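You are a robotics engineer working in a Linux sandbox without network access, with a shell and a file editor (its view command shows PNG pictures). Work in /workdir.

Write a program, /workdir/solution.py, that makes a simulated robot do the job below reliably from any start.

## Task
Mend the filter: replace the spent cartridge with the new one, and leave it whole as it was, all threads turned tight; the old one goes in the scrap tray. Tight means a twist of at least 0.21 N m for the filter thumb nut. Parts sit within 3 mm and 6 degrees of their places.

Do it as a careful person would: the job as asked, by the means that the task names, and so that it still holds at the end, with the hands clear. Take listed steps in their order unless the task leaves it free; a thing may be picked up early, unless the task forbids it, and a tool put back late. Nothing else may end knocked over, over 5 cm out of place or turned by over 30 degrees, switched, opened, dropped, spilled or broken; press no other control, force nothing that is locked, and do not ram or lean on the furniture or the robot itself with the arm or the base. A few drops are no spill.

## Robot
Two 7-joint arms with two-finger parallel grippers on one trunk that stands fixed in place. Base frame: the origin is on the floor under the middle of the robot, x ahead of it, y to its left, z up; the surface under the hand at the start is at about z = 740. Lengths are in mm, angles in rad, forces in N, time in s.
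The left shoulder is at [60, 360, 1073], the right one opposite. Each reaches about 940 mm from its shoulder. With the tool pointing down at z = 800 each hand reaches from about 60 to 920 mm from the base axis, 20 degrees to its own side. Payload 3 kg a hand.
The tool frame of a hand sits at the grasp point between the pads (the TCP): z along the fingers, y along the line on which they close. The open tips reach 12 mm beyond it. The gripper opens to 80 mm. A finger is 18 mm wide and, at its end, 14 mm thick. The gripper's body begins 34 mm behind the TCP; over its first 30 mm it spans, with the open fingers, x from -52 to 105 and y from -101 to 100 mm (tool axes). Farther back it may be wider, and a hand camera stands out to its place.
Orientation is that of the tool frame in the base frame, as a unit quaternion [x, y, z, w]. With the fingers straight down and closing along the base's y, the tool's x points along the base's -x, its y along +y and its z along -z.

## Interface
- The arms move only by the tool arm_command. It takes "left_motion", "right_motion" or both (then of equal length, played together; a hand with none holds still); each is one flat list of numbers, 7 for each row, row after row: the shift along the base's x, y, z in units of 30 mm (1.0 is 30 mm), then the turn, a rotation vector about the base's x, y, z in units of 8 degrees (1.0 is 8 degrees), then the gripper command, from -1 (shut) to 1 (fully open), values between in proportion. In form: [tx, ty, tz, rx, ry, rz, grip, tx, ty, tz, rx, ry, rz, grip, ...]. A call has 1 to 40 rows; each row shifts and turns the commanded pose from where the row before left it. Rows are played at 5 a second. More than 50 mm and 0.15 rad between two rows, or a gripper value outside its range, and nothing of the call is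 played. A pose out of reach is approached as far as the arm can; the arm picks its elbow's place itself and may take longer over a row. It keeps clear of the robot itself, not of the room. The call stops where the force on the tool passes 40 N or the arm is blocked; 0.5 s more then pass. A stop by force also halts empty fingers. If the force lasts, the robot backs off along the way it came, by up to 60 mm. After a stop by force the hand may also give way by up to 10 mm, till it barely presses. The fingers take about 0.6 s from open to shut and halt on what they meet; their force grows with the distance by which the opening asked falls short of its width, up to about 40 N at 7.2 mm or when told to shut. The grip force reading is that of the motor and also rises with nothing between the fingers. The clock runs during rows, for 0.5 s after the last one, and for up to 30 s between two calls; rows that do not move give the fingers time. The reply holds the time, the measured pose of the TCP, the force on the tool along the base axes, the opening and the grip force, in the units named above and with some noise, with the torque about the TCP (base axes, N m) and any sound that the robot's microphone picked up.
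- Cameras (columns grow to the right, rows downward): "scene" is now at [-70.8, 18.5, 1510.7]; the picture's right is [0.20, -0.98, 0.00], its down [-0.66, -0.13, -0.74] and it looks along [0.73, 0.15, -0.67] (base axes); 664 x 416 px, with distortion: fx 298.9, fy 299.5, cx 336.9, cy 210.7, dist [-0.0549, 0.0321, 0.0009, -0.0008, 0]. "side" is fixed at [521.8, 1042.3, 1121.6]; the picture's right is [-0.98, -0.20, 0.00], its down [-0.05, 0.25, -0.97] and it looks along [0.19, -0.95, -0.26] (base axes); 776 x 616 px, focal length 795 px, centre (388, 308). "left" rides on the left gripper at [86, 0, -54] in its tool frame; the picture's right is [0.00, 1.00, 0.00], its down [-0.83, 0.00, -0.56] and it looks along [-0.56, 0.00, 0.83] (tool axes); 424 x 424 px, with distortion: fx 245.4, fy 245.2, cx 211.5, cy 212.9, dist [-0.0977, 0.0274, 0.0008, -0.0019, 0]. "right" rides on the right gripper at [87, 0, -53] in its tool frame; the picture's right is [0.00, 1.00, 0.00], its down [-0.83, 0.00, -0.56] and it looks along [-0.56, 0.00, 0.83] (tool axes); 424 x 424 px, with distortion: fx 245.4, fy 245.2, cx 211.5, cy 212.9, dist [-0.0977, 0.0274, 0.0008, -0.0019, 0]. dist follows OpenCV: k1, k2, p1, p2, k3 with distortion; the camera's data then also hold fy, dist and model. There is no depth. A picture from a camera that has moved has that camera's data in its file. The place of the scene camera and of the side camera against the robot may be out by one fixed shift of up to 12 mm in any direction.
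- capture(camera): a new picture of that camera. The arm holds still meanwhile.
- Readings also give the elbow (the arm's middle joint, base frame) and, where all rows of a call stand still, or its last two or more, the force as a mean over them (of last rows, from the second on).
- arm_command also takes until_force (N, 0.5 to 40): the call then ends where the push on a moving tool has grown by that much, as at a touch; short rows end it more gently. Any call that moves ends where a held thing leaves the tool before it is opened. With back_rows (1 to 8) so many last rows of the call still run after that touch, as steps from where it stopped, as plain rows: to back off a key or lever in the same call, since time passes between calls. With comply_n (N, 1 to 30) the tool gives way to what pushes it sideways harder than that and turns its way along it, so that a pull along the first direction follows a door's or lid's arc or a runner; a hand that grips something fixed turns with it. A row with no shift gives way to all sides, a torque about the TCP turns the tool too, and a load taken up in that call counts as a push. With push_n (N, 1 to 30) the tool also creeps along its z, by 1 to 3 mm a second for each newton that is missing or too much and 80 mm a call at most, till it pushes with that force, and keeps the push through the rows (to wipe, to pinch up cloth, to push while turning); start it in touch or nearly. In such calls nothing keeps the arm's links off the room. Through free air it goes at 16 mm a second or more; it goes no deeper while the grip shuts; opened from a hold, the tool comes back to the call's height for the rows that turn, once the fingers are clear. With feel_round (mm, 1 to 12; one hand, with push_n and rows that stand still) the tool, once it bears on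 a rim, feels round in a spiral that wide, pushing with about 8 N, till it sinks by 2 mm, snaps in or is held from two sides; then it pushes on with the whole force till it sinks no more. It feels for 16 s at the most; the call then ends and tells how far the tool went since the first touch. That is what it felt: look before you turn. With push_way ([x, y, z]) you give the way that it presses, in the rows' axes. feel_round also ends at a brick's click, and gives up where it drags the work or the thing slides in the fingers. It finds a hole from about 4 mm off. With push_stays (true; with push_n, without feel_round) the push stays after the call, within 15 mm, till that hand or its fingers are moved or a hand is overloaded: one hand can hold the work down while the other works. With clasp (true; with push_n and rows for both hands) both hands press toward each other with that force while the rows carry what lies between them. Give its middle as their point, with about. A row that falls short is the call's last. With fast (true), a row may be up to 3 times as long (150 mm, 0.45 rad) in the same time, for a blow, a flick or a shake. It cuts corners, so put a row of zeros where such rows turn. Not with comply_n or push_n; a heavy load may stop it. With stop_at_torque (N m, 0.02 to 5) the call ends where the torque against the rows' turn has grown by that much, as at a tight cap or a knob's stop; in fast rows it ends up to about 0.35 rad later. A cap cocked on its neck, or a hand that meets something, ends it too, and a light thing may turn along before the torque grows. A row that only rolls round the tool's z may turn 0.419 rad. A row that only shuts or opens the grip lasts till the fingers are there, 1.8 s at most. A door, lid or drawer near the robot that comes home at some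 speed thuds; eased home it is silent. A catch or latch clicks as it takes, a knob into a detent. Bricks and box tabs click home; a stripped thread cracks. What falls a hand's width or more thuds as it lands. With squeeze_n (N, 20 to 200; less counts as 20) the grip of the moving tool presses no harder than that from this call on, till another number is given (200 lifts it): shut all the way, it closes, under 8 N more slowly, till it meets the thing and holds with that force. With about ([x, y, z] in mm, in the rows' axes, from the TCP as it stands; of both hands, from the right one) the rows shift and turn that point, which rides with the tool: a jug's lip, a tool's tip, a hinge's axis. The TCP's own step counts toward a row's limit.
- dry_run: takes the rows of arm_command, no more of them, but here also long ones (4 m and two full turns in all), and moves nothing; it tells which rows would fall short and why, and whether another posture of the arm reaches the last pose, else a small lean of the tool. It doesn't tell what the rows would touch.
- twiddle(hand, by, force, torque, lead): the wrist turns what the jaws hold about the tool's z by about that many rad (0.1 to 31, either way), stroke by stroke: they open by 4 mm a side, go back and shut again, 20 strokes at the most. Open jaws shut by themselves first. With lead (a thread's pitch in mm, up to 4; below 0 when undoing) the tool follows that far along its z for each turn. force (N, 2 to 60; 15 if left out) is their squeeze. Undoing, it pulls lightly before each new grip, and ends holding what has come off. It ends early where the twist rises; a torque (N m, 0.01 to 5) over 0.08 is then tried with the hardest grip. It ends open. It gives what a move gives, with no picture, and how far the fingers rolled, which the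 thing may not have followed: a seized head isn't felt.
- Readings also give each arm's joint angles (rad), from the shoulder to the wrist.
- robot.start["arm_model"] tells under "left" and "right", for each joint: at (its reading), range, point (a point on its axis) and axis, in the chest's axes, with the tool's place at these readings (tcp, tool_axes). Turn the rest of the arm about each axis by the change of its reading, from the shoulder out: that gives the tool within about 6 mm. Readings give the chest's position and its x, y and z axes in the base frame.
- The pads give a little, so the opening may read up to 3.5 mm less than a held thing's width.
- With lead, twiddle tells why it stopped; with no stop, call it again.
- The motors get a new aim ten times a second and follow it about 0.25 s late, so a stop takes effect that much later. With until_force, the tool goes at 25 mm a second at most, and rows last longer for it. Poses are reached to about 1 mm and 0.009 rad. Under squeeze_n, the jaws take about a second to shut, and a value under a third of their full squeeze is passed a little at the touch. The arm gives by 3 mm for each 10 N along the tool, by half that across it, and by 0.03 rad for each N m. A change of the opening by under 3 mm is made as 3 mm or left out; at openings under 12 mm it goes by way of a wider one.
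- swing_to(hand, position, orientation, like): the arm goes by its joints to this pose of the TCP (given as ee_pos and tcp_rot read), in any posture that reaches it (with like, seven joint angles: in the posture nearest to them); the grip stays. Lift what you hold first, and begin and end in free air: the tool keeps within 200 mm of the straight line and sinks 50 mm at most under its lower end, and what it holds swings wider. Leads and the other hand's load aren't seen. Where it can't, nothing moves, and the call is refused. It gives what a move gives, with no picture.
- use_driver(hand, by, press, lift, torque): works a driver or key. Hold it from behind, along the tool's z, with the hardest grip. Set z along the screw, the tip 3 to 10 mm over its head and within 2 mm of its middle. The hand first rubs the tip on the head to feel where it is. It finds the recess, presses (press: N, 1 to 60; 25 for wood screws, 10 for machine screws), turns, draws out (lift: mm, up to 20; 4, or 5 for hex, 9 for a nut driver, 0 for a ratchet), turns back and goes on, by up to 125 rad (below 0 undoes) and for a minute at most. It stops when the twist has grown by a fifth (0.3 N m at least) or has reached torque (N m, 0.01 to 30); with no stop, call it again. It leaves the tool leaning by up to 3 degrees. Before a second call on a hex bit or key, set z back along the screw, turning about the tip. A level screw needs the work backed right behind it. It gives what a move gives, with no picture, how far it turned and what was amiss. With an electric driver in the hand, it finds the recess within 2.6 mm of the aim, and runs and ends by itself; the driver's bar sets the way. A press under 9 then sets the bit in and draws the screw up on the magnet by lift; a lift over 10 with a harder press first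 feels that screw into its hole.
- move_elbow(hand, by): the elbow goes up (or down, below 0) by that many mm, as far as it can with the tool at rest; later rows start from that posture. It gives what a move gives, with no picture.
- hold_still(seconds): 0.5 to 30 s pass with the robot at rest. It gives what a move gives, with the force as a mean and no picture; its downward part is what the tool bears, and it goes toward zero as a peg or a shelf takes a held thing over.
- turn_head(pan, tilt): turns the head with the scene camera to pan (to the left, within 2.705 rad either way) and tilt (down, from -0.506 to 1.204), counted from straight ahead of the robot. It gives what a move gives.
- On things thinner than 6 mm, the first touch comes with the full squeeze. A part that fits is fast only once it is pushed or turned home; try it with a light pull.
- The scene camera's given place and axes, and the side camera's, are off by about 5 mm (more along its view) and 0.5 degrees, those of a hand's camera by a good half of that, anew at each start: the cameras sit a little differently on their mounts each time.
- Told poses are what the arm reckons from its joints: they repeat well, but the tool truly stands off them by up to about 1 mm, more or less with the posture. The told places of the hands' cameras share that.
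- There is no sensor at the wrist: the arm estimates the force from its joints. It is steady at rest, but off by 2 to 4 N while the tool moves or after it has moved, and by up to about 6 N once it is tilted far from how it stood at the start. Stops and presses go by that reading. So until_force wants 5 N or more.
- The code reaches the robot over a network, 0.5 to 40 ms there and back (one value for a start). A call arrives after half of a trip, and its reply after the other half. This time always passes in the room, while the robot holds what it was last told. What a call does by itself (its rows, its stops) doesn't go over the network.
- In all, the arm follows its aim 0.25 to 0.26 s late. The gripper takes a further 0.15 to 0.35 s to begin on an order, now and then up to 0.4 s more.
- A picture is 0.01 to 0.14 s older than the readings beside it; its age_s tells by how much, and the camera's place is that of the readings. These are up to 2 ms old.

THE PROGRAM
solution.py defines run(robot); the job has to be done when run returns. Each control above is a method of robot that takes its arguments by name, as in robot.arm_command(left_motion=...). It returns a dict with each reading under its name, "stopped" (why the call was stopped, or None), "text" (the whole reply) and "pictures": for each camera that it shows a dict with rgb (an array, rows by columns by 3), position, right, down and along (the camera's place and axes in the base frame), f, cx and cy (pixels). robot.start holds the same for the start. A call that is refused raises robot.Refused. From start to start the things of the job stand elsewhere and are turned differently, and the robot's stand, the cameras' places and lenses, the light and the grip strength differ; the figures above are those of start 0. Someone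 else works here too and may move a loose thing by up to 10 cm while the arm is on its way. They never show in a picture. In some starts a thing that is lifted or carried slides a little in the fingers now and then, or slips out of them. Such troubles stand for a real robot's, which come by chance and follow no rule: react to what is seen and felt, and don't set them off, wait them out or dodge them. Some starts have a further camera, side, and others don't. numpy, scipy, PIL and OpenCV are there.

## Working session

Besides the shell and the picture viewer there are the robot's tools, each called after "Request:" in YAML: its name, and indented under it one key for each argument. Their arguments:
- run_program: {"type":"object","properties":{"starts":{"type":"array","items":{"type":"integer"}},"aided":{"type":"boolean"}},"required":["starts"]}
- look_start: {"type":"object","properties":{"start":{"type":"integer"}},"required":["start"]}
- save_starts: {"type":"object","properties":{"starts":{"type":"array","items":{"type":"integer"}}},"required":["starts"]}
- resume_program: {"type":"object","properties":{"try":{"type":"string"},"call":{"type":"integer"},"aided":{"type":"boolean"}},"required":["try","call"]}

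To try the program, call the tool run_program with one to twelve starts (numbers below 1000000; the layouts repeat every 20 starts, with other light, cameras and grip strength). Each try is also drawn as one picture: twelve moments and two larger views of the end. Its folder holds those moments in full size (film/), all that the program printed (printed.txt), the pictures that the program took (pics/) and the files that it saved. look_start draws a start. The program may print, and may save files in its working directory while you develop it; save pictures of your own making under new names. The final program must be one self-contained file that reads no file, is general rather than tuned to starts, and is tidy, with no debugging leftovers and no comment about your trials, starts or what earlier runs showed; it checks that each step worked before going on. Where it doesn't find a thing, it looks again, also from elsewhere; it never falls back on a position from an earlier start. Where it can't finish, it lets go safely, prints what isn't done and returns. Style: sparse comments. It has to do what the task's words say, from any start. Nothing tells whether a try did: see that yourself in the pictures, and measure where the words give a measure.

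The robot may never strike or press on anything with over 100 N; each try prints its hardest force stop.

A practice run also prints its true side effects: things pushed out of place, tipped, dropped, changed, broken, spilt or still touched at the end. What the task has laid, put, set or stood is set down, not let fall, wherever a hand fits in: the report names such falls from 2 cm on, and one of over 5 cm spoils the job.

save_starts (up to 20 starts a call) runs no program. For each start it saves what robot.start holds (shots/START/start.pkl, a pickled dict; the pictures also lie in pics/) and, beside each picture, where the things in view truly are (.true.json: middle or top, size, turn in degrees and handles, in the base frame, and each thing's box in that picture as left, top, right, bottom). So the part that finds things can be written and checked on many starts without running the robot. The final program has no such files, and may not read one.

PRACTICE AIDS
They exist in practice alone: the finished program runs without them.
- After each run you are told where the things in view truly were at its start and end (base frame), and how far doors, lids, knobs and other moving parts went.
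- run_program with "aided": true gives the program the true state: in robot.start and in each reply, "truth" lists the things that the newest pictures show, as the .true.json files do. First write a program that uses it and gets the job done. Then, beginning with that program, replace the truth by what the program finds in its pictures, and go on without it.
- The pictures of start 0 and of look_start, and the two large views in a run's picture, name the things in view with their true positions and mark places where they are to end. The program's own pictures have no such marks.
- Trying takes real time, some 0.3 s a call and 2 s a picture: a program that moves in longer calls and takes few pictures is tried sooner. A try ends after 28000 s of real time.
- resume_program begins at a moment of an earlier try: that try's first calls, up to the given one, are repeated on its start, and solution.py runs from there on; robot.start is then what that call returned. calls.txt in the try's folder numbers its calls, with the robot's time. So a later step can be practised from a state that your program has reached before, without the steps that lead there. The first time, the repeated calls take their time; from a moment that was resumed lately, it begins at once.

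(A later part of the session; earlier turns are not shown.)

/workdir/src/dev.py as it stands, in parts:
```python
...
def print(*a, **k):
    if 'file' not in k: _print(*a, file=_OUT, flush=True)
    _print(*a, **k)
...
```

```bash
cd /workdir && sed -n 1400,1761p solution.py
```

```text
            rolled = part.pose + np.r_[shift, 0, 0, 0]
            for grasp in self.clear_grasps(arm, part, rolled) if bench.has_room(part, rolled, 0.95) else ():
                over = grasp._replace(at=np.r_[(grasp.at - shift)[:2], part.pose[2] + 12 + 0.55 * part.radius],
                                      opening=part.width + 12)
                path = [(over.at + shift, grasp.angles), (grasp.at, grasp.angles)]
                square = grasp.angles[1] == 0 and abs(heading(grasp.angles[0]) @ shift) < 1
                if (square and bench.rise(arm.points(over.at, over.angles, over.opening), 4, 1, [part]) < 0.5
                        and arm.reaches(path)):
                    self.approach(part, over)
                    arm.follow(path, 3)
                    part.pose = rolled
                    self.grip(part, grasp)
                    return True
        return False

    def slide_out(self, part):
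        """Pushes a part that lies in a gap lengthwise into the open, with the shut fingertips."""
        arm, bench = self.arm, self.bench
        for distance, way in product((30, 45, 70, 100), np.outer((1, -1), heading(azimuth(part.pose[3:])))):
            slid = part.pose + np.r_[distance * way, 0, 0, 0]
            if not (bench.has_room(part, slid, 0.85) and any(self.clear_grasps(arm, part, slid))):
                continue
            for yaw in arm.windings(part.pose, *azimuth(way) + np.arange(-180, 180, 90)):
                behind = part.height / 2 + 9 + 5 * abs(way @ heading(yaw + 90))
                angles = np.array([yaw, 0])
                points = part.pose[:3] + 6 * UP + np.outer(np.linspace(-8, distance, 8) - behind, way)
                swept = np.concatenate([arm.points(at, angles, 4) for at in points])
                if bench.rise(swept, 4, 2, [part]) < 0 and arm.reaches([(points[0], angles), (points[-1], angles)]):
                    self.travel(points[0] + part.height * UP, angles)
                    arm.jaws(4)
                    if not arm.lower(points[0], 5):
                        arm.follow([(points[-1], angles)], 4, until_force=10)
                        part.pose = slid
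                    arm.lift(part.height)
                    return

    def grip_nut(self):
        arm, bench = self.arm, self.bench
        at = np.r_[bench.head.pose[:2], bench.nut.pose[2] + bench.nut.grips[0]]
        arm.opening = 48.0
        self.travel(at, np.array([arm.bearing(at) - 30 * arm.sign, 0]))
        if arm.lower(at, 5) > 3:
            raise Setback('the hand met something at the thumb nut')

    def unscrew(self):
        arm, nut = self.arm, self.bench.nut
        self.grip_nut()
        for force in (30, 30, 30, 40, 50, 60):
            stopped = arm.twiddle(by=-31.0, force=force, lead=-1.25)
            if stopped:
                break
        if 'come off' not in (stopped or '') or abs(arm.jaws(0) - nut.width) > 4:
            raise Setback('the thumb nut did not come off')
        nut.pose = np.r_[arm.at - nut.grips[0] * UP, UP]
        self.lifted(nut)

    # ------------------------------------------------------------ putting down

    def upright_tilt(self):
        return np.degrees(np.arctan2(-self.arm.hold[3], -self.arm.hold[5]))

    def placing(self, spots, handy=False):
        """A pose of the tool that puts the held part down on one of the spots, if need be handy for the next grasp."""
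        arm, part = self.arm, self.arm.part
        tilt, lean = release_tilt(part, self.upright_tilt())
        lying = 80 < lean < 100
        for spot, floor in zip(spots, self.bench.floor(spots)):
            def cost(yaw):
                axis = orientation(yaw, tilt).apply(arm.hold[3:])
                return abs(azimuth(axis)) if lying else arm.awkward(spot, yaw, tilt)
            for yaw in sorted(arm.windings(spot, *ALL_ROUND), key=cost)[:12]:
                angles = np.array([yaw, tilt])
                pose = turned(orientation(*angles), arm.hold)
                at = np.r_[spot[:2], floor + part.rest(lean_of(pose))] - pose[:3]
                pose[:3] += at
                if handy and not any(self.clear_grasps(self.arm_for(part, pose), part, pose, (), 55 + 105 * lying)):
                    continue
                points = arm.points(at, angles, part.width + 20)
                overhang = np.clip(floor - points[:, 2].min(), 0, 0 if part.tall else 12) * UP
                at += overhang
                if (self.bench.rise(points + overhang, 6, 0) < 0.5
                        and arm.reaches([(at + 60 * UP, angles), (at, angles)])):
                    return at, angles
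        return None, None

    def set_down(self, at, angles):
        arm, part = self.arm, self.arm.part
        self.travel(at, angles)
        if not 0 < arm.lower(at - (16 + arm.slid) * UP, 1.5) < 44 + arm.slid:
            raise Setback(f'the {part.name} did not come to stand')
        self.let_go()

    def let_go(self):
        arm, part = self.arm, self.arm.part
        part.pose = turned(arm.turn, arm.hold, arm.at)
        arm.jaws(min(arm.reading('gripper_width') + 26, 80))
        arm.lift(max(self.bench.rise(arm.points(arm.at, arm.angles), 20, 15), 15), 10)

    def free_spots(self, part, tilt=0, next_tilt=0):
        """Bare places, the handiest for letting go and for taking again at these tilts first."""
        bench = self.bench
        before_board = product((-180, -210, -240, -270), range(-330, 331, 15))
        on_board = product((-60, -20, 20), range(-240, -170, 15)) if part.tilt else []
        spots = np.array([bench.place(*spot) for spot in (*before_board, *on_board)])
        room = [(bench.head.pose, 200), (bench.tray.pose, 170)]
        room += [(p.pose, 155 if p.tall or part.tall else 90) for p in bench.loose()]
        if part.tall:
            visits = [(self.arm, bench.tray.pose)]
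            if bench.new in bench.loose():
                visits.append((self.arm_for(bench.new, bench.new.pose), bench.new.pose))
            room += [(arm.wrist(at, (0.6 * arm.bearing(at), 45)), 155) for arm, at in visits]
        elif bench.bowl in bench.stack:
            room.append((self.free_spots(bench.bowl)[0], 155))
        cost = apart(spots, bench.head.pose) + sum(6 * np.maximum(wanted - apart(spots, at), 0) for at, wanted in room)
        cost += sum(4 * np.maximum(abs(apart(spots, arm.shoulder) - 560) - 180, 0) for arm in self.arms)
        cost += [1200 * (not self.arm.suits(spot + 60 * UP, tilt))
                 + 500 * (not any(arm.suits(spot + 60 * UP, next_tilt) for arm in self.arms)) for spot in spots]
        return spots[np.argsort(cost)[np.arange(13) ** 2]]

    def set_aside(self):
        """Puts the held part on a free spot, or else where the hand is."""
        arm, part = self.arm, self.arm.part
        tilt, lean = release_tilt(part, self.upright_tilt())
        spots = self.free_spots(part, tilt, -45 if 80 < lean < 100 else part.tilt)
        for attempt in range(3):
            at, angles = self.placing(spots, handy=part.tall and attempt == 0)
            if at is not None:
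                return self.set_down(at, angles)
            if attempt == 1:
                self.untwist()
        arm.lower(np.r_[arm.at[:2], TABLE], 2.5)
        self.let_go()
        arm.unfit.add(part)
        raise Setback(f'there was no free place for the {part.name}')

    def scrap(self):
        arm, bench = self.arm, self.bench
        for _ in range(3):
            aim = bench.tray.pose[:3].copy()
            at, angles = self.placing([aim, aim + 15 * unit(arm.at - aim)])
            if at is None:
                break
            self.travel(at + 85 * UP, np.minimum(angles, (np.inf, 20)))
            bench.track(bench.tray, arm.look(), 8)
            if apart(bench.tray.pose, aim) < 1:
                return self.set_down(at, angles)
        self.set_aside()

    # ------------------------------------------------------------ building up

    def check_hold(self):
        """Measures how far the part has slid down in the fingers."""
        arm, part = self.arm, self.arm.part
        if arm.reading('gripper_width') < arm.gripped - 3 and self.foot() > ROD_TOP:
            raise Setback(f'the {part.name} is barely held')
        turn = Rot.from_quat(arm.reading('tcp_rot'))
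        slides = np.arange(-2, part.height / 2 + 12 + turn.apply(arm.hold[:3])[2] + part.tilt / 9, 0.5)
        if len(slides) < 12:
            return
        poses = turned(turn, arm.hold, arm.reading('ee_pos')) - slides[:, None] * np.eye(6)[2]
        scores = agreement(part.shape[:1], arm.look(close=True), poses)
        if scores.max() > max(POSSIBLE, scores[slides <= 2].max() + 0.06):
            arm.slid += slides[scores.argmax()]
            arm.hold[:3] -= slides[scores.argmax()] * turn.inv().apply(UP)

    def over_rod(self, angles, foot):
        """Where the TCP is when the held part's foot is on the rod's axis at that height."""
        pose = turned(orientation(*angles), self.arm.hold)
        return np.r_[self.bench.head.pose[:2], foot + self.arm.part.height / 2] - pose[:3]

    def fit(self):
        """Threads the held part onto the rod."""
        arm, bench, part = self.arm, self.bench, self.arm.part
        seat = part.seat - part.height / 2 + 8 * (part is bench.nut)
        for yaw in sorted(np.arange(-90, 91, 15.0), key=lambda y: arm.awkward(bench.head.pose, y, part.tilt)):
            angles = np.array([yaw, part.tilt], float)
            low, high = self.over_rod(angles, seat), self.over_rod(angles, ROD_TOP + 20)
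            if (bench.rise(arm.points(low, angles, part.width + 20, False), 2, 0) < 3
                    and arm.reaches([(high, angles), (low, angles)])):
                break
        else:
            arm.unfit.add(part)
            self.set_aside()
            raise Setback(f'the {arm.side} hand can\'t bring the {part.name} to the rod')
        self.travel(high - 3.4 * part.tilt * heading(yaw), angles)
        self.check_hold()
        bench.track(bench.head, arm.look(), 4 if part.tilt else 1.5)
        self.travel(self.over_rod(angles, ROD_TOP + 20), angles)
        if part.tilt:
            self.check_hold()
        for shift in (0, -4, 4):
            arm.follow([(self.over_rod(angles, min(self.foot(), ROD_TOP + 8)) + shift * heading(yaw), angles)], 10)
            if self.thread(seat):
                break
            arm.lift(6)
        else:
            raise Setback(f'the {part.name} did not go onto the rod')
        if part is bench.nut and self.foot() < part.seat - part.height / 2 + 2:
            raise Setback('the thumb nut slid past the thread')
        bench.stack.append(part)
        self.let_go()

    def thread(self, seat):
        """Lowers the held part to its seat, feeling round where it catches; True if it got past the rod's tip."""
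        arm = self.arm
        past = seat + 9 if arm.part is self.bench.bowl else ROD_TOP - 6
        for feels in range(4):
            if not arm.lower(arm.at - (self.foot() - seat + 12 + arm.slid) * UP, 2.5):
                raise Setback(f'the {arm.part.name} did not come to rest on the filter')
            if self.foot() > seat + 3:
                self.check_hold()
            if self.foot() < seat + 4 or feels >= (3 if self.foot() < past else 1):
                return self.foot() < past
            arm.send([[0] * 6] * 3, push_n=10, feel_round=5, push_way=[0, 0, -1])
            arm.adopt(arm.reply)
            arm.lift(1)

    def foot(self):
        arm = self.arm
        return turned(arm.turn, arm.hold, arm.at)[2] - arm.part.height / 2

    def run_down(self):
        """Screws the nut on until it bears; True if it is then at its seat."""
        arm, nut = self.arm, self.bench.nut
        self.grip_nut()
        for _ in range(5):
            if arm.twiddle(by=31.0, force=30, lead=1.25, torque=0.33):
                break
        arm.jaws(50)
        if not self.examine_rod(nut):
            raise Setback('the thumb nut is not on the rod')
        return nut.pose[2] - nut.seat <= 2

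    def twist(self):
        """Rolls the tool a little clockwise and returns the torque that it then feels."""
        self.arm.send([[0, 0, 0, 0, 0, -2.5 / 8]])
        return self.arm.reading('torque')[2]

    def pull_tight(self):
        """A last firm stroke; True if the nut resists it with more than the twist that the task asks for."""
        arm = self.arm
        self.grip_nut()
        idle = np.mean([self.twist() for _ in range(8)][1:])
        arm.jaws(0, 200)
        felt = [self.twist() - idle for _ in range(6)]
        while len(felt) < 14 and np.mean(felt[-5:]) < TIGHT:
            felt.append(self.twist() - idle)
        arm.jaws(50)
        arm.adopt(arm.reply)
        return np.mean(felt[-5:]) >= TIGHT

    # ------------------------------------------------------------ the steps

    def recover(self, setback=None):
        """Gets the hand empty and clear."""
        arm = self.arm
        if isinstance(setback, (OutOfReach, Blocked)) and arm.aim:
            arm.balked = [*arm.balked[-2:], arm.aim]
        if arm.part:
            return self.set_aside()
        slip = isinstance(setback, Slip)
        arm.jaws(80 if slip else min(max(arm.opening, arm.reading('gripper_width') + 16), 80))
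        with suppress(OutOfReach):
            arm.lift(max(min(990 - arm.at[2], 150), 0), 15)
        if isinstance(setback, OutOfReach):
            self.retire()
        if slip and apart(arm.at, self.bench.head.pose) < 50:
            self.bench.stack.append(setback.part)

    def persist(self, step, *parts):
        """Repeats a step until it reports that it is done."""
        trouble = None
        for _ in range(12):
            try:
                if trouble:
                    self.recover(trouble)
                trouble = None
                if step(*parts):
                    return
            except Setback as setback:
                trouble = setback
                print('Setback:', setback)
        raise Stuck(trouble or 'it does not stay in place')

    def take_off(self, part):
        bench = self.bench
        self.locate(part)
        if part not in bench.stack and lean_of(part.pose) < 5 and apart(part.pose, bench.head.pose) > 150:
            return True
        self.take(part)
        upright = abs(self.upright_tilt() - part.tilt) < 3
        self.set_aside()
        return upright

    def throw_out(self, part):
        self.locate(part)
        if part not in self.bench.stack and self.bench.in_tray(part):
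            return True
        self.take(part)
        self.scrap()

    def put_on(self, part):
        bench = self.bench
        self.locate(part)
        if part in bench.stack and part.pose[2] - part.seat < {bench.nut: 12, bench.bowl: 2}.get(part, 6):
            return True
        lean = lean_of(part.pose)
        ready = part not in bench.stack and (lean < 4 or part.two_ended and abs(lean - 90) < 4)
        missing = [p for p in bench.under(part) if p not in bench.stack]
        if missing and ready and apart(part.pose, bench.head.pose) > 150:
            self.persist(self.put_on, missing[0])
            return False
        if ready and part.tilt:
            bench.track(bench.head, self.peer(bench.seated(part), 260, 19), 1)
        self.take(part)
        if ready and not missing and abs(self.upright_tilt() - part.tilt) < 3:
            self.fit()
        else:
            self.set_aside()
        return False

    def screw_on(self, part):
        if not self.put_on(part):
            return False
        if self.run_down():
            return self.pull_tight()
        self.persist(self.take_off, part)
        self.persist(self.take_off, self.bench.bowl)
        return False

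    def steps(self):
        b = self.bench
        return [('take off the thumb nut', self.take_off, b.nut), ('take off the bowl', self.take_off, b.bowl),
                ('take off the pressure plate', self.take_off, b.plate),
                ('put the spent cartridge in the scrap tray', self.throw_out, b.spent),
                ('fit the new cartridge', self.put_on, b.new), ('fit the pressure plate', self.put_on, b.plate),
                ('fit the bowl', self.put_on, b.bowl), ('screw the thumb nut tight', self.screw_on, b.nut),
                ('see that the spent cartridge is still in the tray', self.throw_out, b.spent)]

    def finish(self):
        """Leaves the hand empty and out of the way."""
        for _ in range(2):
            try:
                if self.arm.part or self.arm.opening < 20:
                    self.recover()
                return self.retire()
            except (Setback, Stuck, self.robot.Refused) as error:
                print('While clearing the hand:', error)


def run(robot):
    job = Job(robot)
    todo = job.steps()
    try:
        job.survey()
        while todo:
            job.persist(*todo[0][1:])
            todo.pop(0)
        print('The filter has its new cartridge and is tight; the spent one is in the scrap tray.')
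    except (Setback, Stuck, robot.Refused) as error:
        print(f'Stopped, because {error}. Not done:', '; '.join(name for name, _, _ in todo))
    job.finish()
```

```bash
cd /workdir && ls runs/068_start201 runs/068_start201/film; ls runs/068_start201/pics | wc -l; awk 'NR>=150 && NR<=260' runs/068_start201/calls.txt | cut -c1-220
```

```text
runs/068_start201:
calls.txt
film
film.png
pics
printed.txt
solution.py

runs/068_start201/film:
00_0s.png
01_15s.png
02_43s.png
03_231s.png
04_278s.png
05_328s.png
06_408s.png
07_482s.png
08_566s.png
09_668s.png
10_823s.png
11_916s.png
250
150 412.8 s arm_command
151 412.8 s capture
152 414.4 s arm_command
153 414.5 s dry_run
154 415.4 s arm_command
155 421.1 s arm_command
156 421.1 s capture
157 421.1 s capture
158 423.8 s arm_command
159 425.1 s arm_command
160 425.8 s arm_command
161 428.5 s move_elbow
162 430.8 s arm_command
163 430.9 s capture
164 433.5 s move_elbow
165 436.2 s arm_command
166 436.2 s capture
167 437.3 s move_elbow
168 441.0 s arm_command
169 441.0 s capture
170 441.9 s move_elbow
171 444.0 s arm_command
172 444.0 s capture
173 445.1 s move_elbow
174 449.0 s arm_command
175 449.1 s capture
176 452.6 s move_elbow
177 457.1 s arm_command
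178 457.1 s capture
179 464.2 s arm_command
180 464.2 s capture
181 467.0 s arm_command
182 468.2 s move_elbow
183 468.9 s arm_command
184 469.9 s arm_command
185 470.8 s arm_command
186 471.7 s arm_command
187 472.6 s arm_command
188 473.5 s arm_command
189 474.4 s arm_command
190 475.4 s arm_command
191 476.3 s arm_command
192 477.2 s arm_command
193 477.2 s capture
194 479.8 s arm_command
195 480.7 s arm_command
196 481.6 s arm_command
197 482.5 s arm_command
198 483.4 s arm_command
199 484.3 s arm_command
200 485.2 s arm_command
201 486.1 s arm_command
202 487.2 s move_elbow
203 492.9 s arm_command
204 492.9 s capture
205 497.5 s arm_command
206 497.5 s capture
207 500.8 s arm_command
208 500.8 s capture
209 505.4 s arm_command
210 505.4 s capture
211 509.9 s arm_command
212 509.9 s capture
213 513.9 s arm_command
214 513.9 s capture
215 517.9 s arm_command
216 517.9 s capture
217 521.8 s arm_command
218 521.8 s capture
219 524.2 s arm_command
220 527.3 s arm_command
221 527.3 s capture
222 529.8 s arm_command
223 529.8 s capture
224 535.0 s arm_command
225 536.0 s arm_command
226 536.9 s arm_command
227 537.8 s arm_command
228 538.7 s arm_command
229 539.4 s arm_command
230 539.4 s capture
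231 541.3 s arm_command
232 542.2 s arm_command
233 543.1 s arm_command
234 544.0 s arm_command
235 544.9 s arm_command
236 546.2 s arm_command
237 547.5 s arm_command
238 548.8 s arm_command
239 549.7 s arm_command
240 549.7 s capture
241 551.1 s arm_command
242 552.4 s arm_command
243 553.3 s arm_command
244 553.3 s capture
245 554.1 s arm_command
246 554.1 s capture
247 555.5 s arm_command
248 556.8 s arm_command
249 557.7 s arm_command
250 557.7 s capture
251 559.0 s arm_command
252 560.4 s arm_command
253 561.5 s arm_command
254 561.5 s capture
255 562.6 s arm_command
256 563.3 s arm_command
257 563.3 s capture
258 565.0 s arm_command
259 566.3 s arm_command
260 567.6 s arm_command
```

View /workdir/runs/068_start205/film.png

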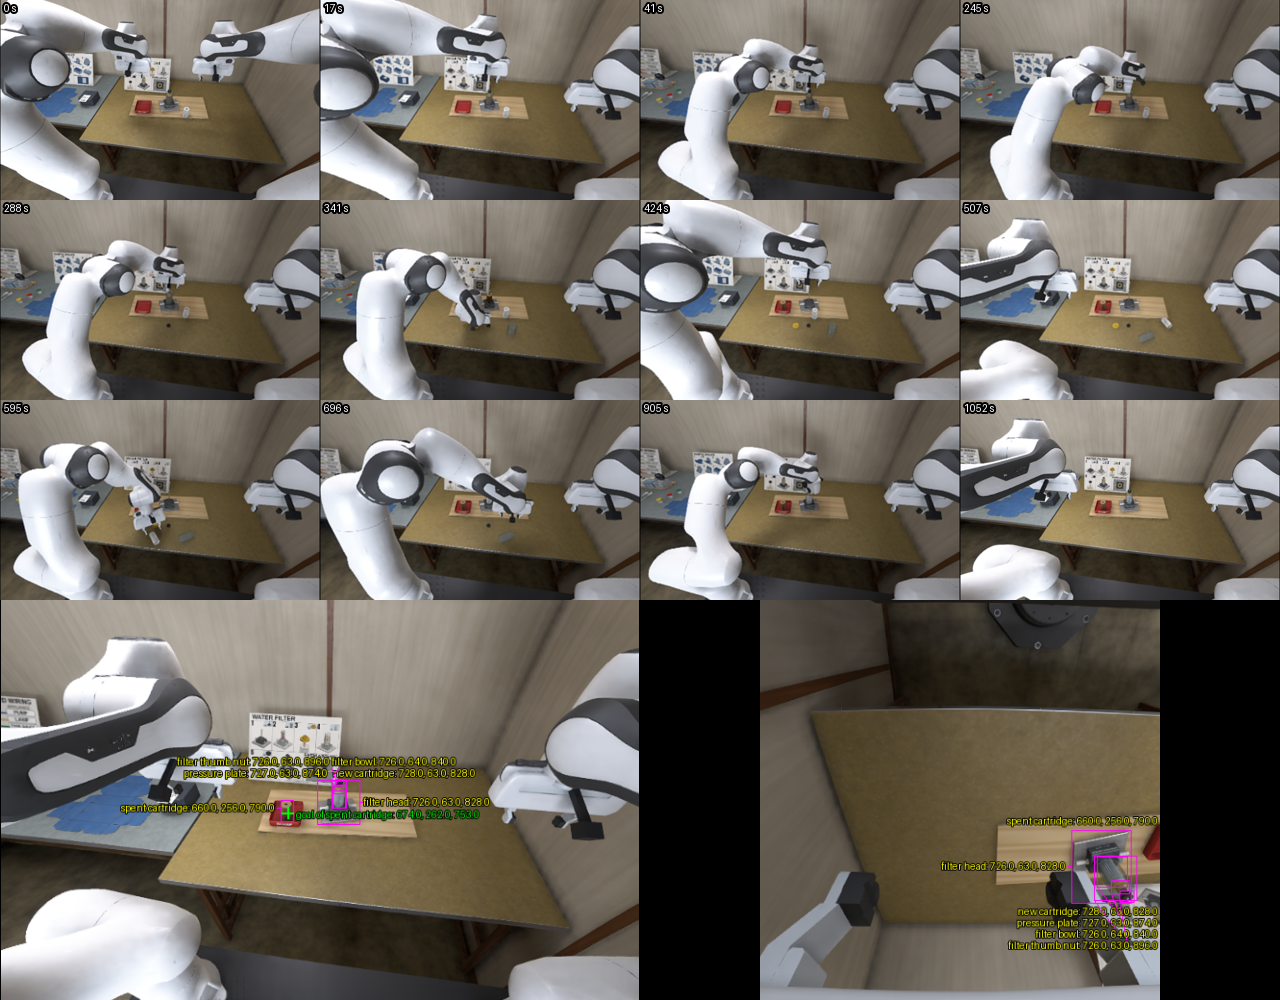

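```bash
cd /workdir && ls runs/068_start201/pics | tr '\n' ' ' | cut -c1-3000; echo; awk 'NR>=135 && NR<=300' runs/068_start205/calls.txt | tr '\n' ';' | cut -c1-5000; echo; ls runs/068_start205/pics | grep png | tr '\n' ' '
```

```text
000_left.json 000_left.png 000_right.json 000_right.png 000_scene.json 000_scene.png 000_side.json 000_side.png 011_scene.json 011_scene.png 015_left.json 015_left.png 017_left.json 017_left.png 020_left.json 020_left.png 022_left.json 022_left.png 024_left.json 024_left.png 027_left.json 027_left.png 030_left.json 030_left.png 032_left.json 032_left.png 035_left.json 035_left.png 037_left.json 037_left.png 054_left.json 054_left.png 057_left.json 057_left.png 059_left.json 059_left.png 062_left.json 062_left.png 064_left.json 064_left.png 076_left.json 076_left.png 078_left.json 078_left.png 080_left.json 080_left.png 091_left.json 091_left.png 106_left.json 106_left.png 108_left.json 108_left.png 110_left.json 110_left.png 114_left.json 114_left.png 127_left.json 127_left.png 129_left.json 129_left.png 131_left.json 131_left.png 134_left.json 134_left.png 141_left.json 141_left.png 152_left.json 152_left.png 154_left.json 154_left.png 156_left.json 156_left.png 158_left.json 158_left.png 160_left.json 160_left.png 162_left.json 162_left.png 165_left.json 165_left.png 168_left.json 168_left.png 170_left.json 170_left.png 175_left.json 175_left.png 176_left.json 176_left.png 183_left.json 183_left.png 186_left.json 186_left.png 189_left.json 189_left.png 192_left.json 192_left.png 195_left.json 195_left.png 199_left.json 199_left.png 201_left.json 201_left.png 214_right.json 214_right.png 226_left.json 226_left.png 228_left.json 228_left.png 230_left.json 230_left.png 232_left.json 232_left.png 235_left.json 235_left.png 237_left.json 237_left.png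 239_left.json 239_left.png 241_left.json 241_left.png 244_left.json 244_left.png 246_left.json 246_left.png 254_right.json 254_right.png 264_right.json 264_right.png 268_right.json 268_right.png 270_right.json 270_right.png 274_right.json 274_right.png 278_right.json 278_right.png 281_right.json 281_right.png 287_right.json 287_right.png 299_left.json 299_left.png 301_left.json 301_left.png 303_left.json 303_left.png 305_left.json 305_left.png 322_right.json 322_right.png 324_right.json 324_right.png 329_right.json 329_right.png 334_right.json 334_right.png 337_right.json 337_right.png 341_right.json 341_right.png 344_right.json 344_right.png 350_right.json 350_right.png 367_left.json 367_left.png 369_left.json 369_left.png 371_left.json 371_left.png 373_left.json 373_left.png 375_left.json 375_left.png 377_left.json 377_left.png 386_right.json 386_right.png 397_right.json 397_right.png 414_right.json 414_right.png 416_right.json 416_right.png 419_right.json 419_right.png 423_right.json 423_right.png 427_right.json 427_right.png 436_left.json 436_left.png 438_left.json 438_left.png 445_right.json 445_right.png 453_right.json 453_right.png 458_right.json 458_right.png 464_right.json 464_right.png 466_right.json 466_right.png 470_right.json 470_right.png 473_right.json 473_right.png 475_right.json 475_right.png 481_right.json 481_right.png 487_right.json 487_right.png 491_right.json 491_right.png 500_left

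135 412.9 s dry_run;136 413.9 s arm_command;137 416.8 s arm_command;138 418.1 s arm_command;139 420.3 s arm_command;140 421.7 s move_elbow;141 423.7 s arm_command;142 423.7 s capture;143 427.6 s arm_command;144 427.7 s capture;145 429.5 s arm_command;146 429.5 s capture;147 432.2 s arm_command;148 432.2 s capture;149 432.3 s dry_run;150 434.2 s arm_command;151 434.3 s capture;152 436.8 s arm_command;153 436.9 s capture;154 438.6 s arm_command;155 438.6 s dry_run;156 440.0 s arm_command;157 443.1 s arm_command;158 444.8 s arm_command;159 445.7 s arm_command;160 446.6 s move_elbow;161 448.5 s arm_command;162 448.6 s capture;163 452.1 s arm_command;164 452.1 s capture;165 453.5 s arm_command;166 453.6 s capture;167 457.4 s arm_command;168 457.4 s capture;169 457.9 s dry_run;170 459.4 s move_elbow;171 462.5 s arm_command;172 462.5 s capture;173 465.1 s arm_command;174 465.1 s capture;175 467.1 s arm_command;176 467.2 s dry_run;177 468.2 s arm_command;178 476.7 s arm_command;179 478.1 s arm_command;180 478.7 s dry_run;181 481.1 s arm_command;182 488.8 s arm_command;183 489.6 s arm_command;184 491.4 s arm_command;185 492.5 s arm_command;186 494.0 s arm_command;187 495.4 s arm_command;188 500.3 s arm_command;189 500.3 s capture;190 507.2 s arm_command;191 508.1 s move_elbow;192 509.0 s arm_command;193 510.0 s arm_command;194 510.9 s arm_command;195 511.8 s arm_command;196 512.8 s arm_command;197 513.7 s arm_command;198 514.6 s arm_command;199 515.6 s arm_command;200 516.9 s arm_command;201 519.0 s arm_command;202 520.5 s arm_command;203 520.5 s capture;204 522.1 s arm_command;205 522.1 s capture;206 523.8 s arm_command;207 523.9 s capture;208 524.8 s arm_command;209 524.8 s capture;210 525.6 s arm_command;211 525.6 s capture;212 526.4 s arm_command;213 527.3 s arm_command;214 527.4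 s capture;215 529.0 s arm_command;216 531.1 s arm_command;217 532.4 s arm_command;218 533.5 s arm_command;219 533.6 s capture;220 535.2 s arm_command;221 536.0 s arm_command;222 536.0 s capture;223 538.0 s arm_command;224 540.1 s arm_command;225 541.4 s arm_command;226 542.7 s arm_command;227 543.6 s arm_command;228 543.6 s capture;229 543.7 s dry_run;230 545.8 s arm_command;231 547.2 s arm_command;232 548.5 s arm_command;233 549.5 s arm_command;234 549.5 s capture;235 552.2 s arm_command;236 552.2 s capture;237 554.2 s arm_command;238 554.2 s dry_run;239 555.2 s arm_command;240 557.3 s arm_command;241 557.8 s arm_command;242 559.3 s arm_command;243 561.9 s arm_command;244 563.3 s arm_command;245 564.6 s arm_command;246 565.7 s arm_command;247 565.8 s capture;248 569.8 s arm_command;249 571.1 s arm_command;250 572.0 s arm_command;251 573.0 s arm_command;252 574.0 s arm_command;253 575.0 s arm_command;254 575.9 s arm_command;255 576.7 s move_elbow;256 577.5 s arm_command;257 578.5 s swing_to;258 579.6 s arm_command;259 580.5 s arm_command;260 581.2 s arm_command;261 584.2 s arm_command;262 584.3 s capture;263 586.4 s arm_command;264 586.4 s capture;265 591.2 s arm_command;266 591.2 s capture;267 591.3 s dry_run;268 595.1 s arm_command;269 595.1 s capture;270 597.9 s arm_command;271 597.9 s capture;272 599.6 s arm_command;273 599.7 s dry_run;274 600.7 s arm_command;275 608.0 s arm_command;276 608.1 s capture;277 608.1 s capture;278 612.1 s arm_command;279 612.2 s capture;280 613.1 s arm_command;281 621.6 s arm_command;282 624.7 s arm_command;283 625.4 s arm_command;284 627.1 s arm_command;285 628.3 s arm_command;286 629.8 s arm_command;287 633.2 s arm_command;288 633.3 s capture;289 634.6 s move_elbow;290 638.4 s arm_command;291 638.4 s capture;292 640.6 s arm_command;293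 640.6 s capture;294 643.5 s arm_command;295 643.5 s capture;296 648.4 s arm_command;297 648.5 s capture;298 650.0 s arm_command;299 650.0 s capture;300 650.7 s dry_run;

000_left.png 000_right.png 000_scene.png 000_side.png 010_scene.png 015_left.png 018_left.png 020_left.png 022_left.png 025_left.png 027_left.png 030_left.png 033_left.png 035_left.png 038_left.png 058_left.png 060_left.png 062_left.png 074_left.png 088_left.png 091_left.png 093_left.png 096_left.png 109_left.png 111_left.png 113_left.png 116_left.png 123_left.png 133_left.png 135_left.png 137_left.png 139_left.png 142_left.png 144_left.png 146_left.png 149_left.png 151_left.png 161_left.png 163_left.png 165_left.png 167_left.png 170_left.png 172_left.png 182_left.png 184_left.png 186_left.png 188_left.png 192_left.png 194_left.png 210_left.png 225_right.png 227_right.png 229_right.png 231_right.png 233_right.png 236_right.png 241_right.png 245_right.png 251_right.png 257_right.png 259_right.png 271_right.png 286_left.png 288_left.png 290_left.png 294_left.png 296_left.png 301_left.png 302_left.png 304_left.png 314_left.png 317_left.png 319_left.png 321_left.png 323_left.png 325_left.png 328_left.png 330_left.png 336_left.png 337_left.png 347_left.png 349_left.png 351_left.png 353_left.png 356_left.png 358_left.png 361_left.png 363_left.png 375_left.png 377_left.png 379_left.png 383_left.png 385_left.png 390_left.png 391_left.png 402_left.png 404_left.png 407_left.png 416_left.png 418_left.png 420_left.png 423_left.png 425_left.png 431_left.png 432_left.png 441_left.png 443_left.png 445_left.png 456_left.png 458_left.png 460_left.png 484_left.png 486_left.png 488_left.png 
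```

```bash
cd /workdir && cat > sheet.py <<'EOF'
import sys, cv2, numpy as np
d, out = sys.argv[1], sys.argv[2]
ims=[]
for n in sys.argv[3:]:
    im=cv2.imread(f'runs/{d}/pics/{n}.png'); im=cv2.resize(im,(424,424)); cv2.putText(im,n,(5,20),0,0.7,(0,255,255),2); ims.append(im)
while len(ims)%4: ims.append(np.zeros_like(ims[0]))
cv2.imwrite(out,np.vstack([np.hstack(ims[i:i+4]) for i in range(0,len(ims),4)]))
EOF
python sheet.py 068_start201 s201.png 165_left 168_left 170_left 175_left 176_left 183_left 186_left 189_left
python sheet.py 068_start205 s205.png 149_left 151_left 161_left 163_left 165_left 167_left 170_left 172_left 182_left 184_left 186_left 188_left 192_left 194_left 210_left 225_right
```

```text
(no output)
```

View /workdir/s201.png

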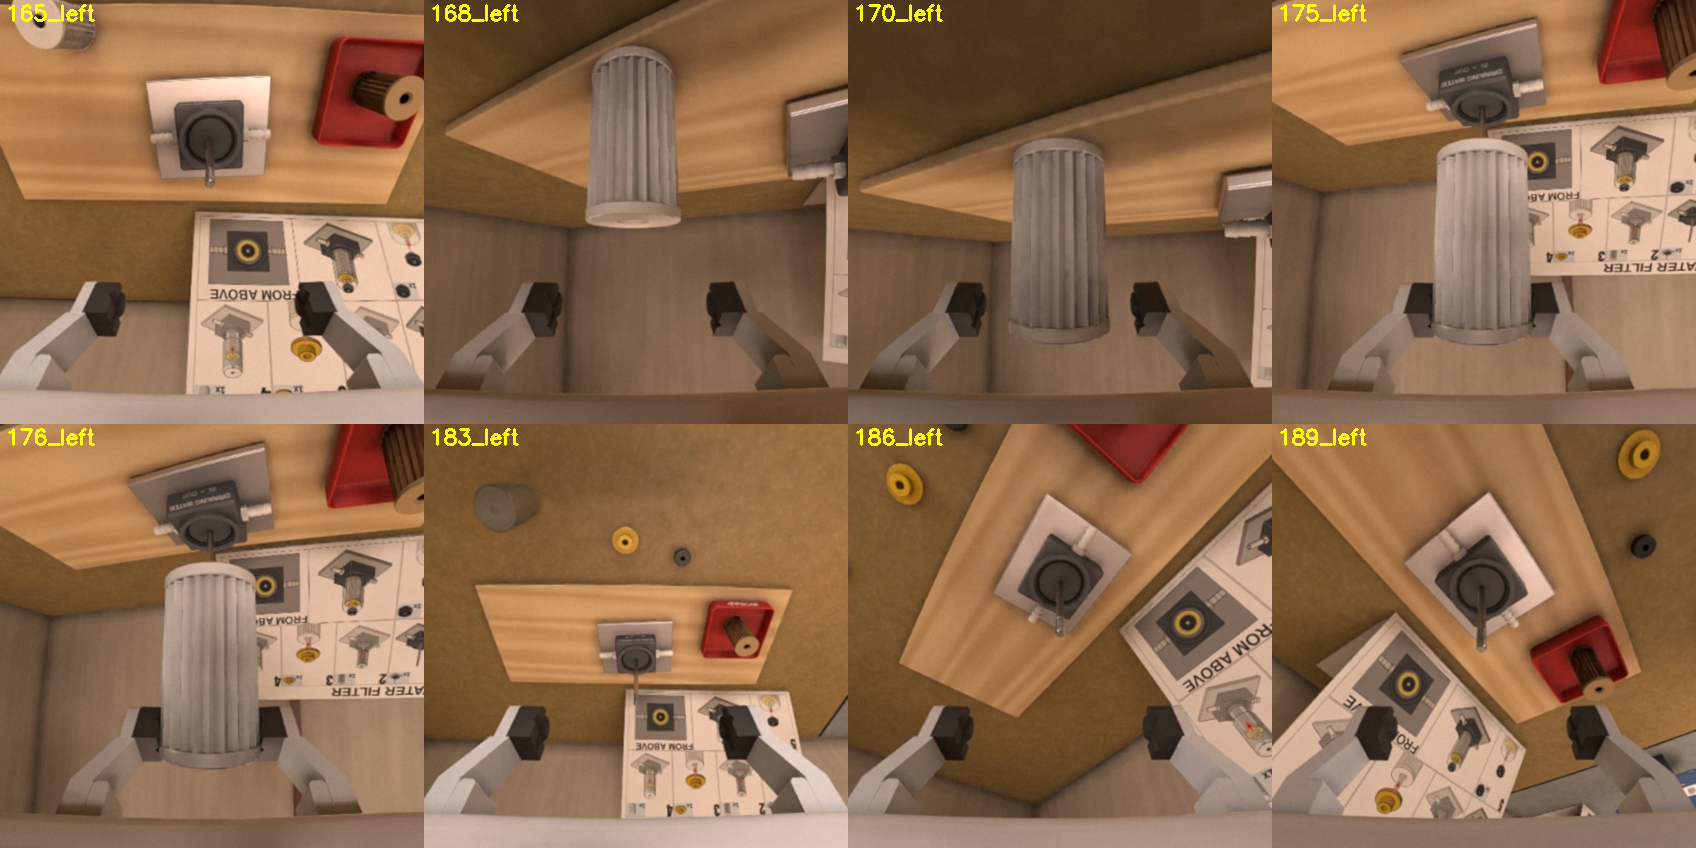

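View /workdir/s205.png

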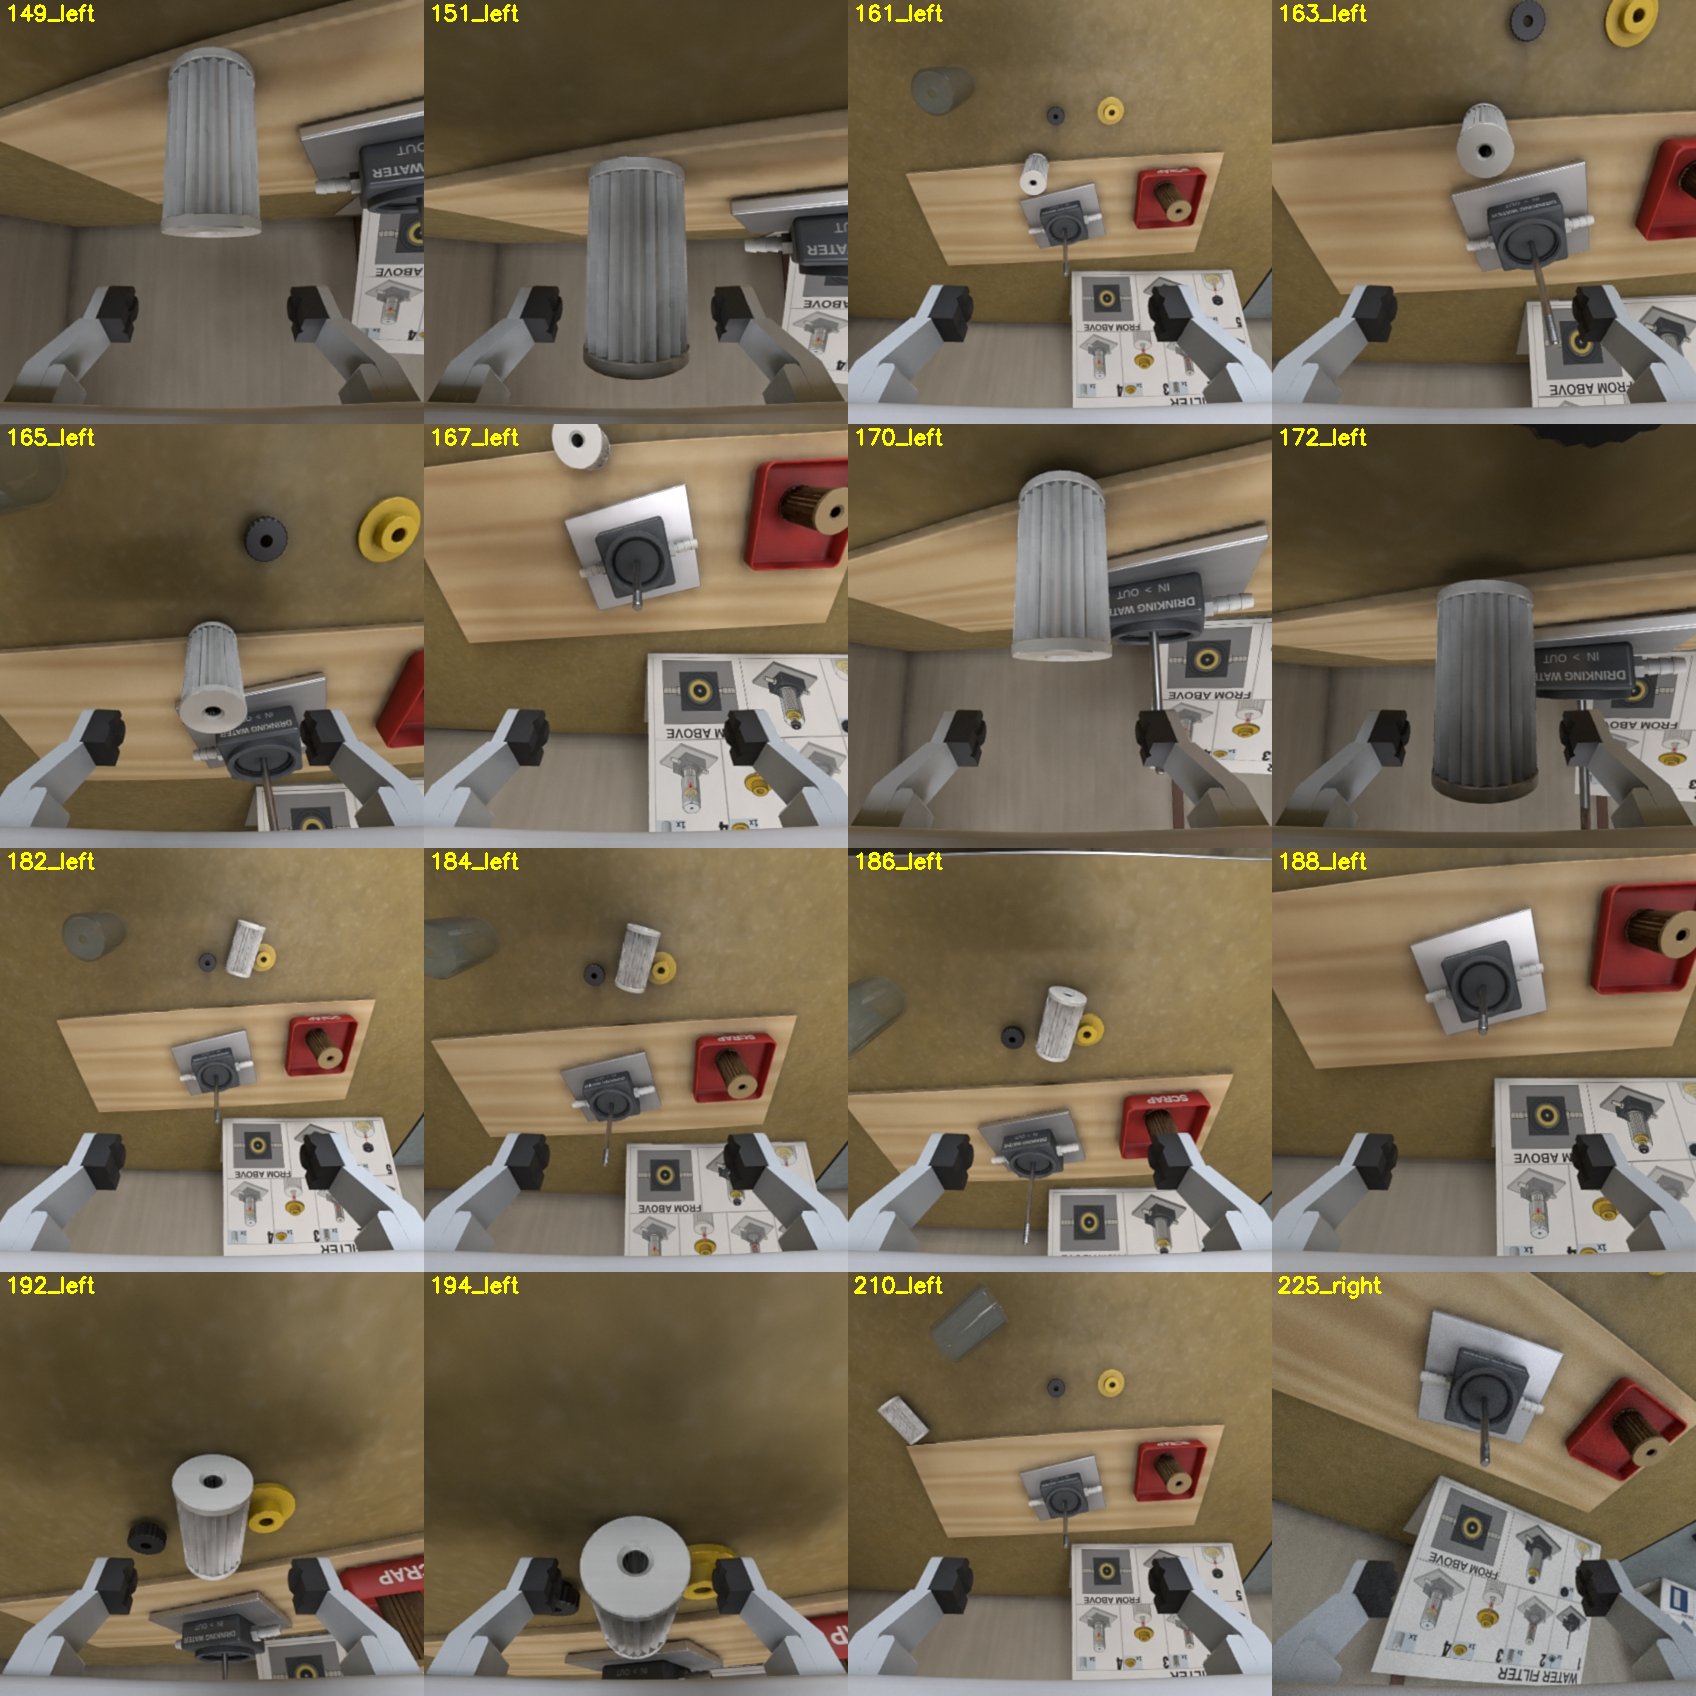

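```bash
cd /workdir && cat src/dev.py | head -120; cat > solution.py <<'EOF'
import cv2, numpy as np
def run(robot):
    s = robot.start
    print(s['text'][:1500])
    for cam in ('scene', 'side', 'left', 'right'):
        r = robot.capture(camera=cam)
        for t in r.get('truth', []):
            print(cam, t)
EOF
```

```text
# ================================================================ development harness
import pickle, sys, traceback, time, random
np.set_printoptions(precision=1, suppress=True, linewidth=200)
_T, _LOG, _J, _MOV = {}, [], {}, []
_NM = {'thumb nut': 'filter thumb nut', 'bowl': 'filter bowl', 'board': 'filter parts board'}
def _truth(th): return _T.get(_NM.get(th.name, th.name))
def _err(th, pose=None):
    pose = th.pose if pose is None else pose
    if pose is None: return f'{th.name}: none'
    t = _truth(th); s = f'{th.name} {pose[:3]} lean {lean_of(pose):.0f} az {azimuth(pose[3:]):.0f}'
    return s + (f" err {pose[:3] - t['centre']} true tilt {t['tilt']}" if t else '')
def _clock():
    j = _J['job']; return max(a.reply['clock'] for a in j.arms)
_OUT = None
def _say(*a): print(f'[{_clock():6.0f}]', *a, file=_OUT, flush=True)
_print = print
def print(*a, **k):
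    if 'file' not in k: _print(*a, file=_OUT, flush=True)
    _print(*a, **k)
class _Robot:
    def __init__(s, r): s._r = r; s.Refused = r.Refused; s.start = r.start; s.drop = None
    def __getattr__(s, n):
        f = getattr(s._r, n)
        def g(**k):
            if n == 'arm_command' and s.drop is not None and _J['job'].arm.part:
                arm = _J['job'].arm; key = arm.side + '_motion'; rows = np.reshape(k[key], (-1, 7))
                d = np.cumsum(np.linalg.norm(rows[:, :3], axis=1) * 30)
                if d[-1] > s.drop and 'until_force' not in k:
                    i = int(np.searchsorted(d, s.drop)); rows = rows[:i + 3].copy(); w = (arm.reading('gripper_width') + 12) / 40 - 1
                    rows[max(i - 1, 0):, 6] = min(w, 1); s.drop = None
                    r = f(**{key: rows.ravel().tolist()}); r['stopped'] = 'the held thing left the tool'; _say('INJECTED drop of', arm.part.name, r[arm.side + '_ee_pos'])
                    return r
                s.drop -= d[-1]
            r = f(**k)
            for t in r.get('truth', []): _T[t['name']] = t
            if n not in ('capture', 'dry_run'): _MOV.append((r['clock'], sys._getframe(1).f_code.co_name, {h: (r[h + '_ee_pos'], r[h + '_joint angles'], r[h + '_elbow'], r[h + '_ft_force'], r[h + '_gripper_width']) for h in ('left', 'right')}))
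            if n == 'move_elbow' and len(_MOV) > 1: _say('ELBOW', k['hand'], np.round(_MOV[-2][2][k['hand']][2]), np.round(_MOV[-1][2][k['hand']][2]))
            if n == 'swing_to' and len(_MOV) > 1: _say('SWING', k['hand'], _MOV[-2][2][k['hand']][:2])
            if n == 'capture':
                fr = sys._getframe(1); tags = []
                while fr and len(tags) < 6:
                    if fr.f_code.co_name not in ('look', 'peer', 'w', 'persist', 'run', '_run'): tags.append(fr.f_code.co_name + (':' + fr.f_locals['part'].name if getattr(fr.f_locals.get('part'), 'name', None) else ''))
                    fr = fr.f_back
                j = _J['job']; b = j.bench
                _LOG.append(dict(tag=' '.join(tags[:2]), pic=r['pictures'][k['camera']], truth=r.get('truth'), all=dict(_T), w=float(j.arm.reading('gripper_width')), hand=k['camera'], mount=j.arm.mount,
                                 p=j.arm.reading('ee_pos'), q=j.arm.reading('tcp_rot'), hold=j.arm.hold, clock=_clock(), stack=[p.name for p in b.stack],
                                 poses={t.name: None if t.pose is None else t.pose.copy() for t in (b.board, b.head, b.tray, *b.parts)}))
            elif n == 'dry_run':
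                if 'every row' not in r['text']: _say('  dry:', r['text'][:110].replace('\n', ' '))
            elif (r.get('stopped') and 'as was asked' not in r['stopped']) or 'heard' in r.get('text', ''):
                h = _J['job'].arm.side; _say('  stop:', n, r['stopped'], r[h + '_ee_pos'], r[h + '_ft_force'], [l for l in r['text'].split('\n') if 'heard' in l])
            return r
        return g
def _wrap(cls, name, show):
    f = getattr(cls, name)
    def w(self, *a, **k):
        r = f(self, *a, **k); m = show(self, r, *a)
        if m: _say(name, m)
        return r
    setattr(cls, name, w)
_wrap(Job, 'calibrate', lambda j, r: f'{j.arm.side} {j.arm.mount[:3]} {np.degrees(j.arm.mount[3:]).round(2).tolist()} {_err(j.bench.head)}')
_wrap(Job, 'examine', lambda j, r, p, *g: f'#{len(_LOG)} {r} {_err(p)}')
_wrap(Job, 'weigh', lambda j, r, p, v, g, m: f'  {r.score:.2f} lean {0 if r.pose is None else lean_of(r.pose):.0f}')
_wrap(Job, 'examine_rod', lambda j, r, p: f'#{len(_LOG)} {r} {_err(p)} head {j.bench.head.pose[:2]}')
_wrap(Job, 'height_on_rod', lambda j, r, p, v: f'  {r.score:.2f} rise {r.pose[2] - p.seat:.0f}' if len(v) == 3 else None)
_wrap(Job, 'choose_grasp', lambda j, r, p, *w: f'  {j.arm.side} ' + ('none' if r is None else f'{r.at} {r.angles} open {r.opening:.0f}'))
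_wrap(Job, 'check_hold', lambda j, r: f'  {j.arm.hold[:3]} {j.upright_tilt():.1f}' + (f" true {j.arm.turn.inv().apply(_truth(j.arm.part)['centre'] - j.arm.reading('ee_pos'))}" if _T else ''))
_wrap(Job, 'placing', lambda j, r, *a: f'  {r[0]} {r[1]}')
_wrap(Arm, 'lower', lambda a, r, g, s: f'  above {r:.1f} z {a.at[2]:.1f} F {a.reading("ft_force")}' if r else None)
_wrap(Job, 'twist', lambda j, r: _J.setdefault('tw', []).append(round(float(r), 2)))
_wrap(Job, 'pull_tight', lambda j, r: f"{r} {_J.pop('tw')}")
_wrap(Job, 'turn_over', lambda j, r: f'{j.arm.side} {j.arm.hold}')
_lifted = Job.lifted
def _lift(self, part):
    _lifted(self, part); n = _J.setdefault('n', {}); n[part.name] = n.get(part.name, 0) + 1
    self.robot.drop = _J['rng'].uniform(*_DROPS[part.name, n[part.name]]) if (part.name, n[part.name]) in _DROPS else None
Job.lifted = _lift
_DROPS = {}
_run = run
def run(robot):
    global _OUT; _OUT = open('dev.txt', 'w')
    init = Job.__init__
    def keep(self, r): init(self, r); _J['job'] = self
    Job.__init__ = keep; _J['rng'] = random.Random(str(robot.start['left_ee_pos']) + str(_DROPS))
    for t in robot.start.get('truth', []): _T[t['name']] = t
    t0 = time.process_time()
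    try: _run(_Robot(robot))
    except Exception: print(traceback.format_exc()[-1500:])
    finally:
        pickle.dump(_LOG, open('log.pkl', 'wb')); pickle.dump(_MOV, open('mov.pkl', 'wb')); print('cpu', round(time.process_time() - t0), 'pics', len(_LOG))
        sys.stdout.flush()
```

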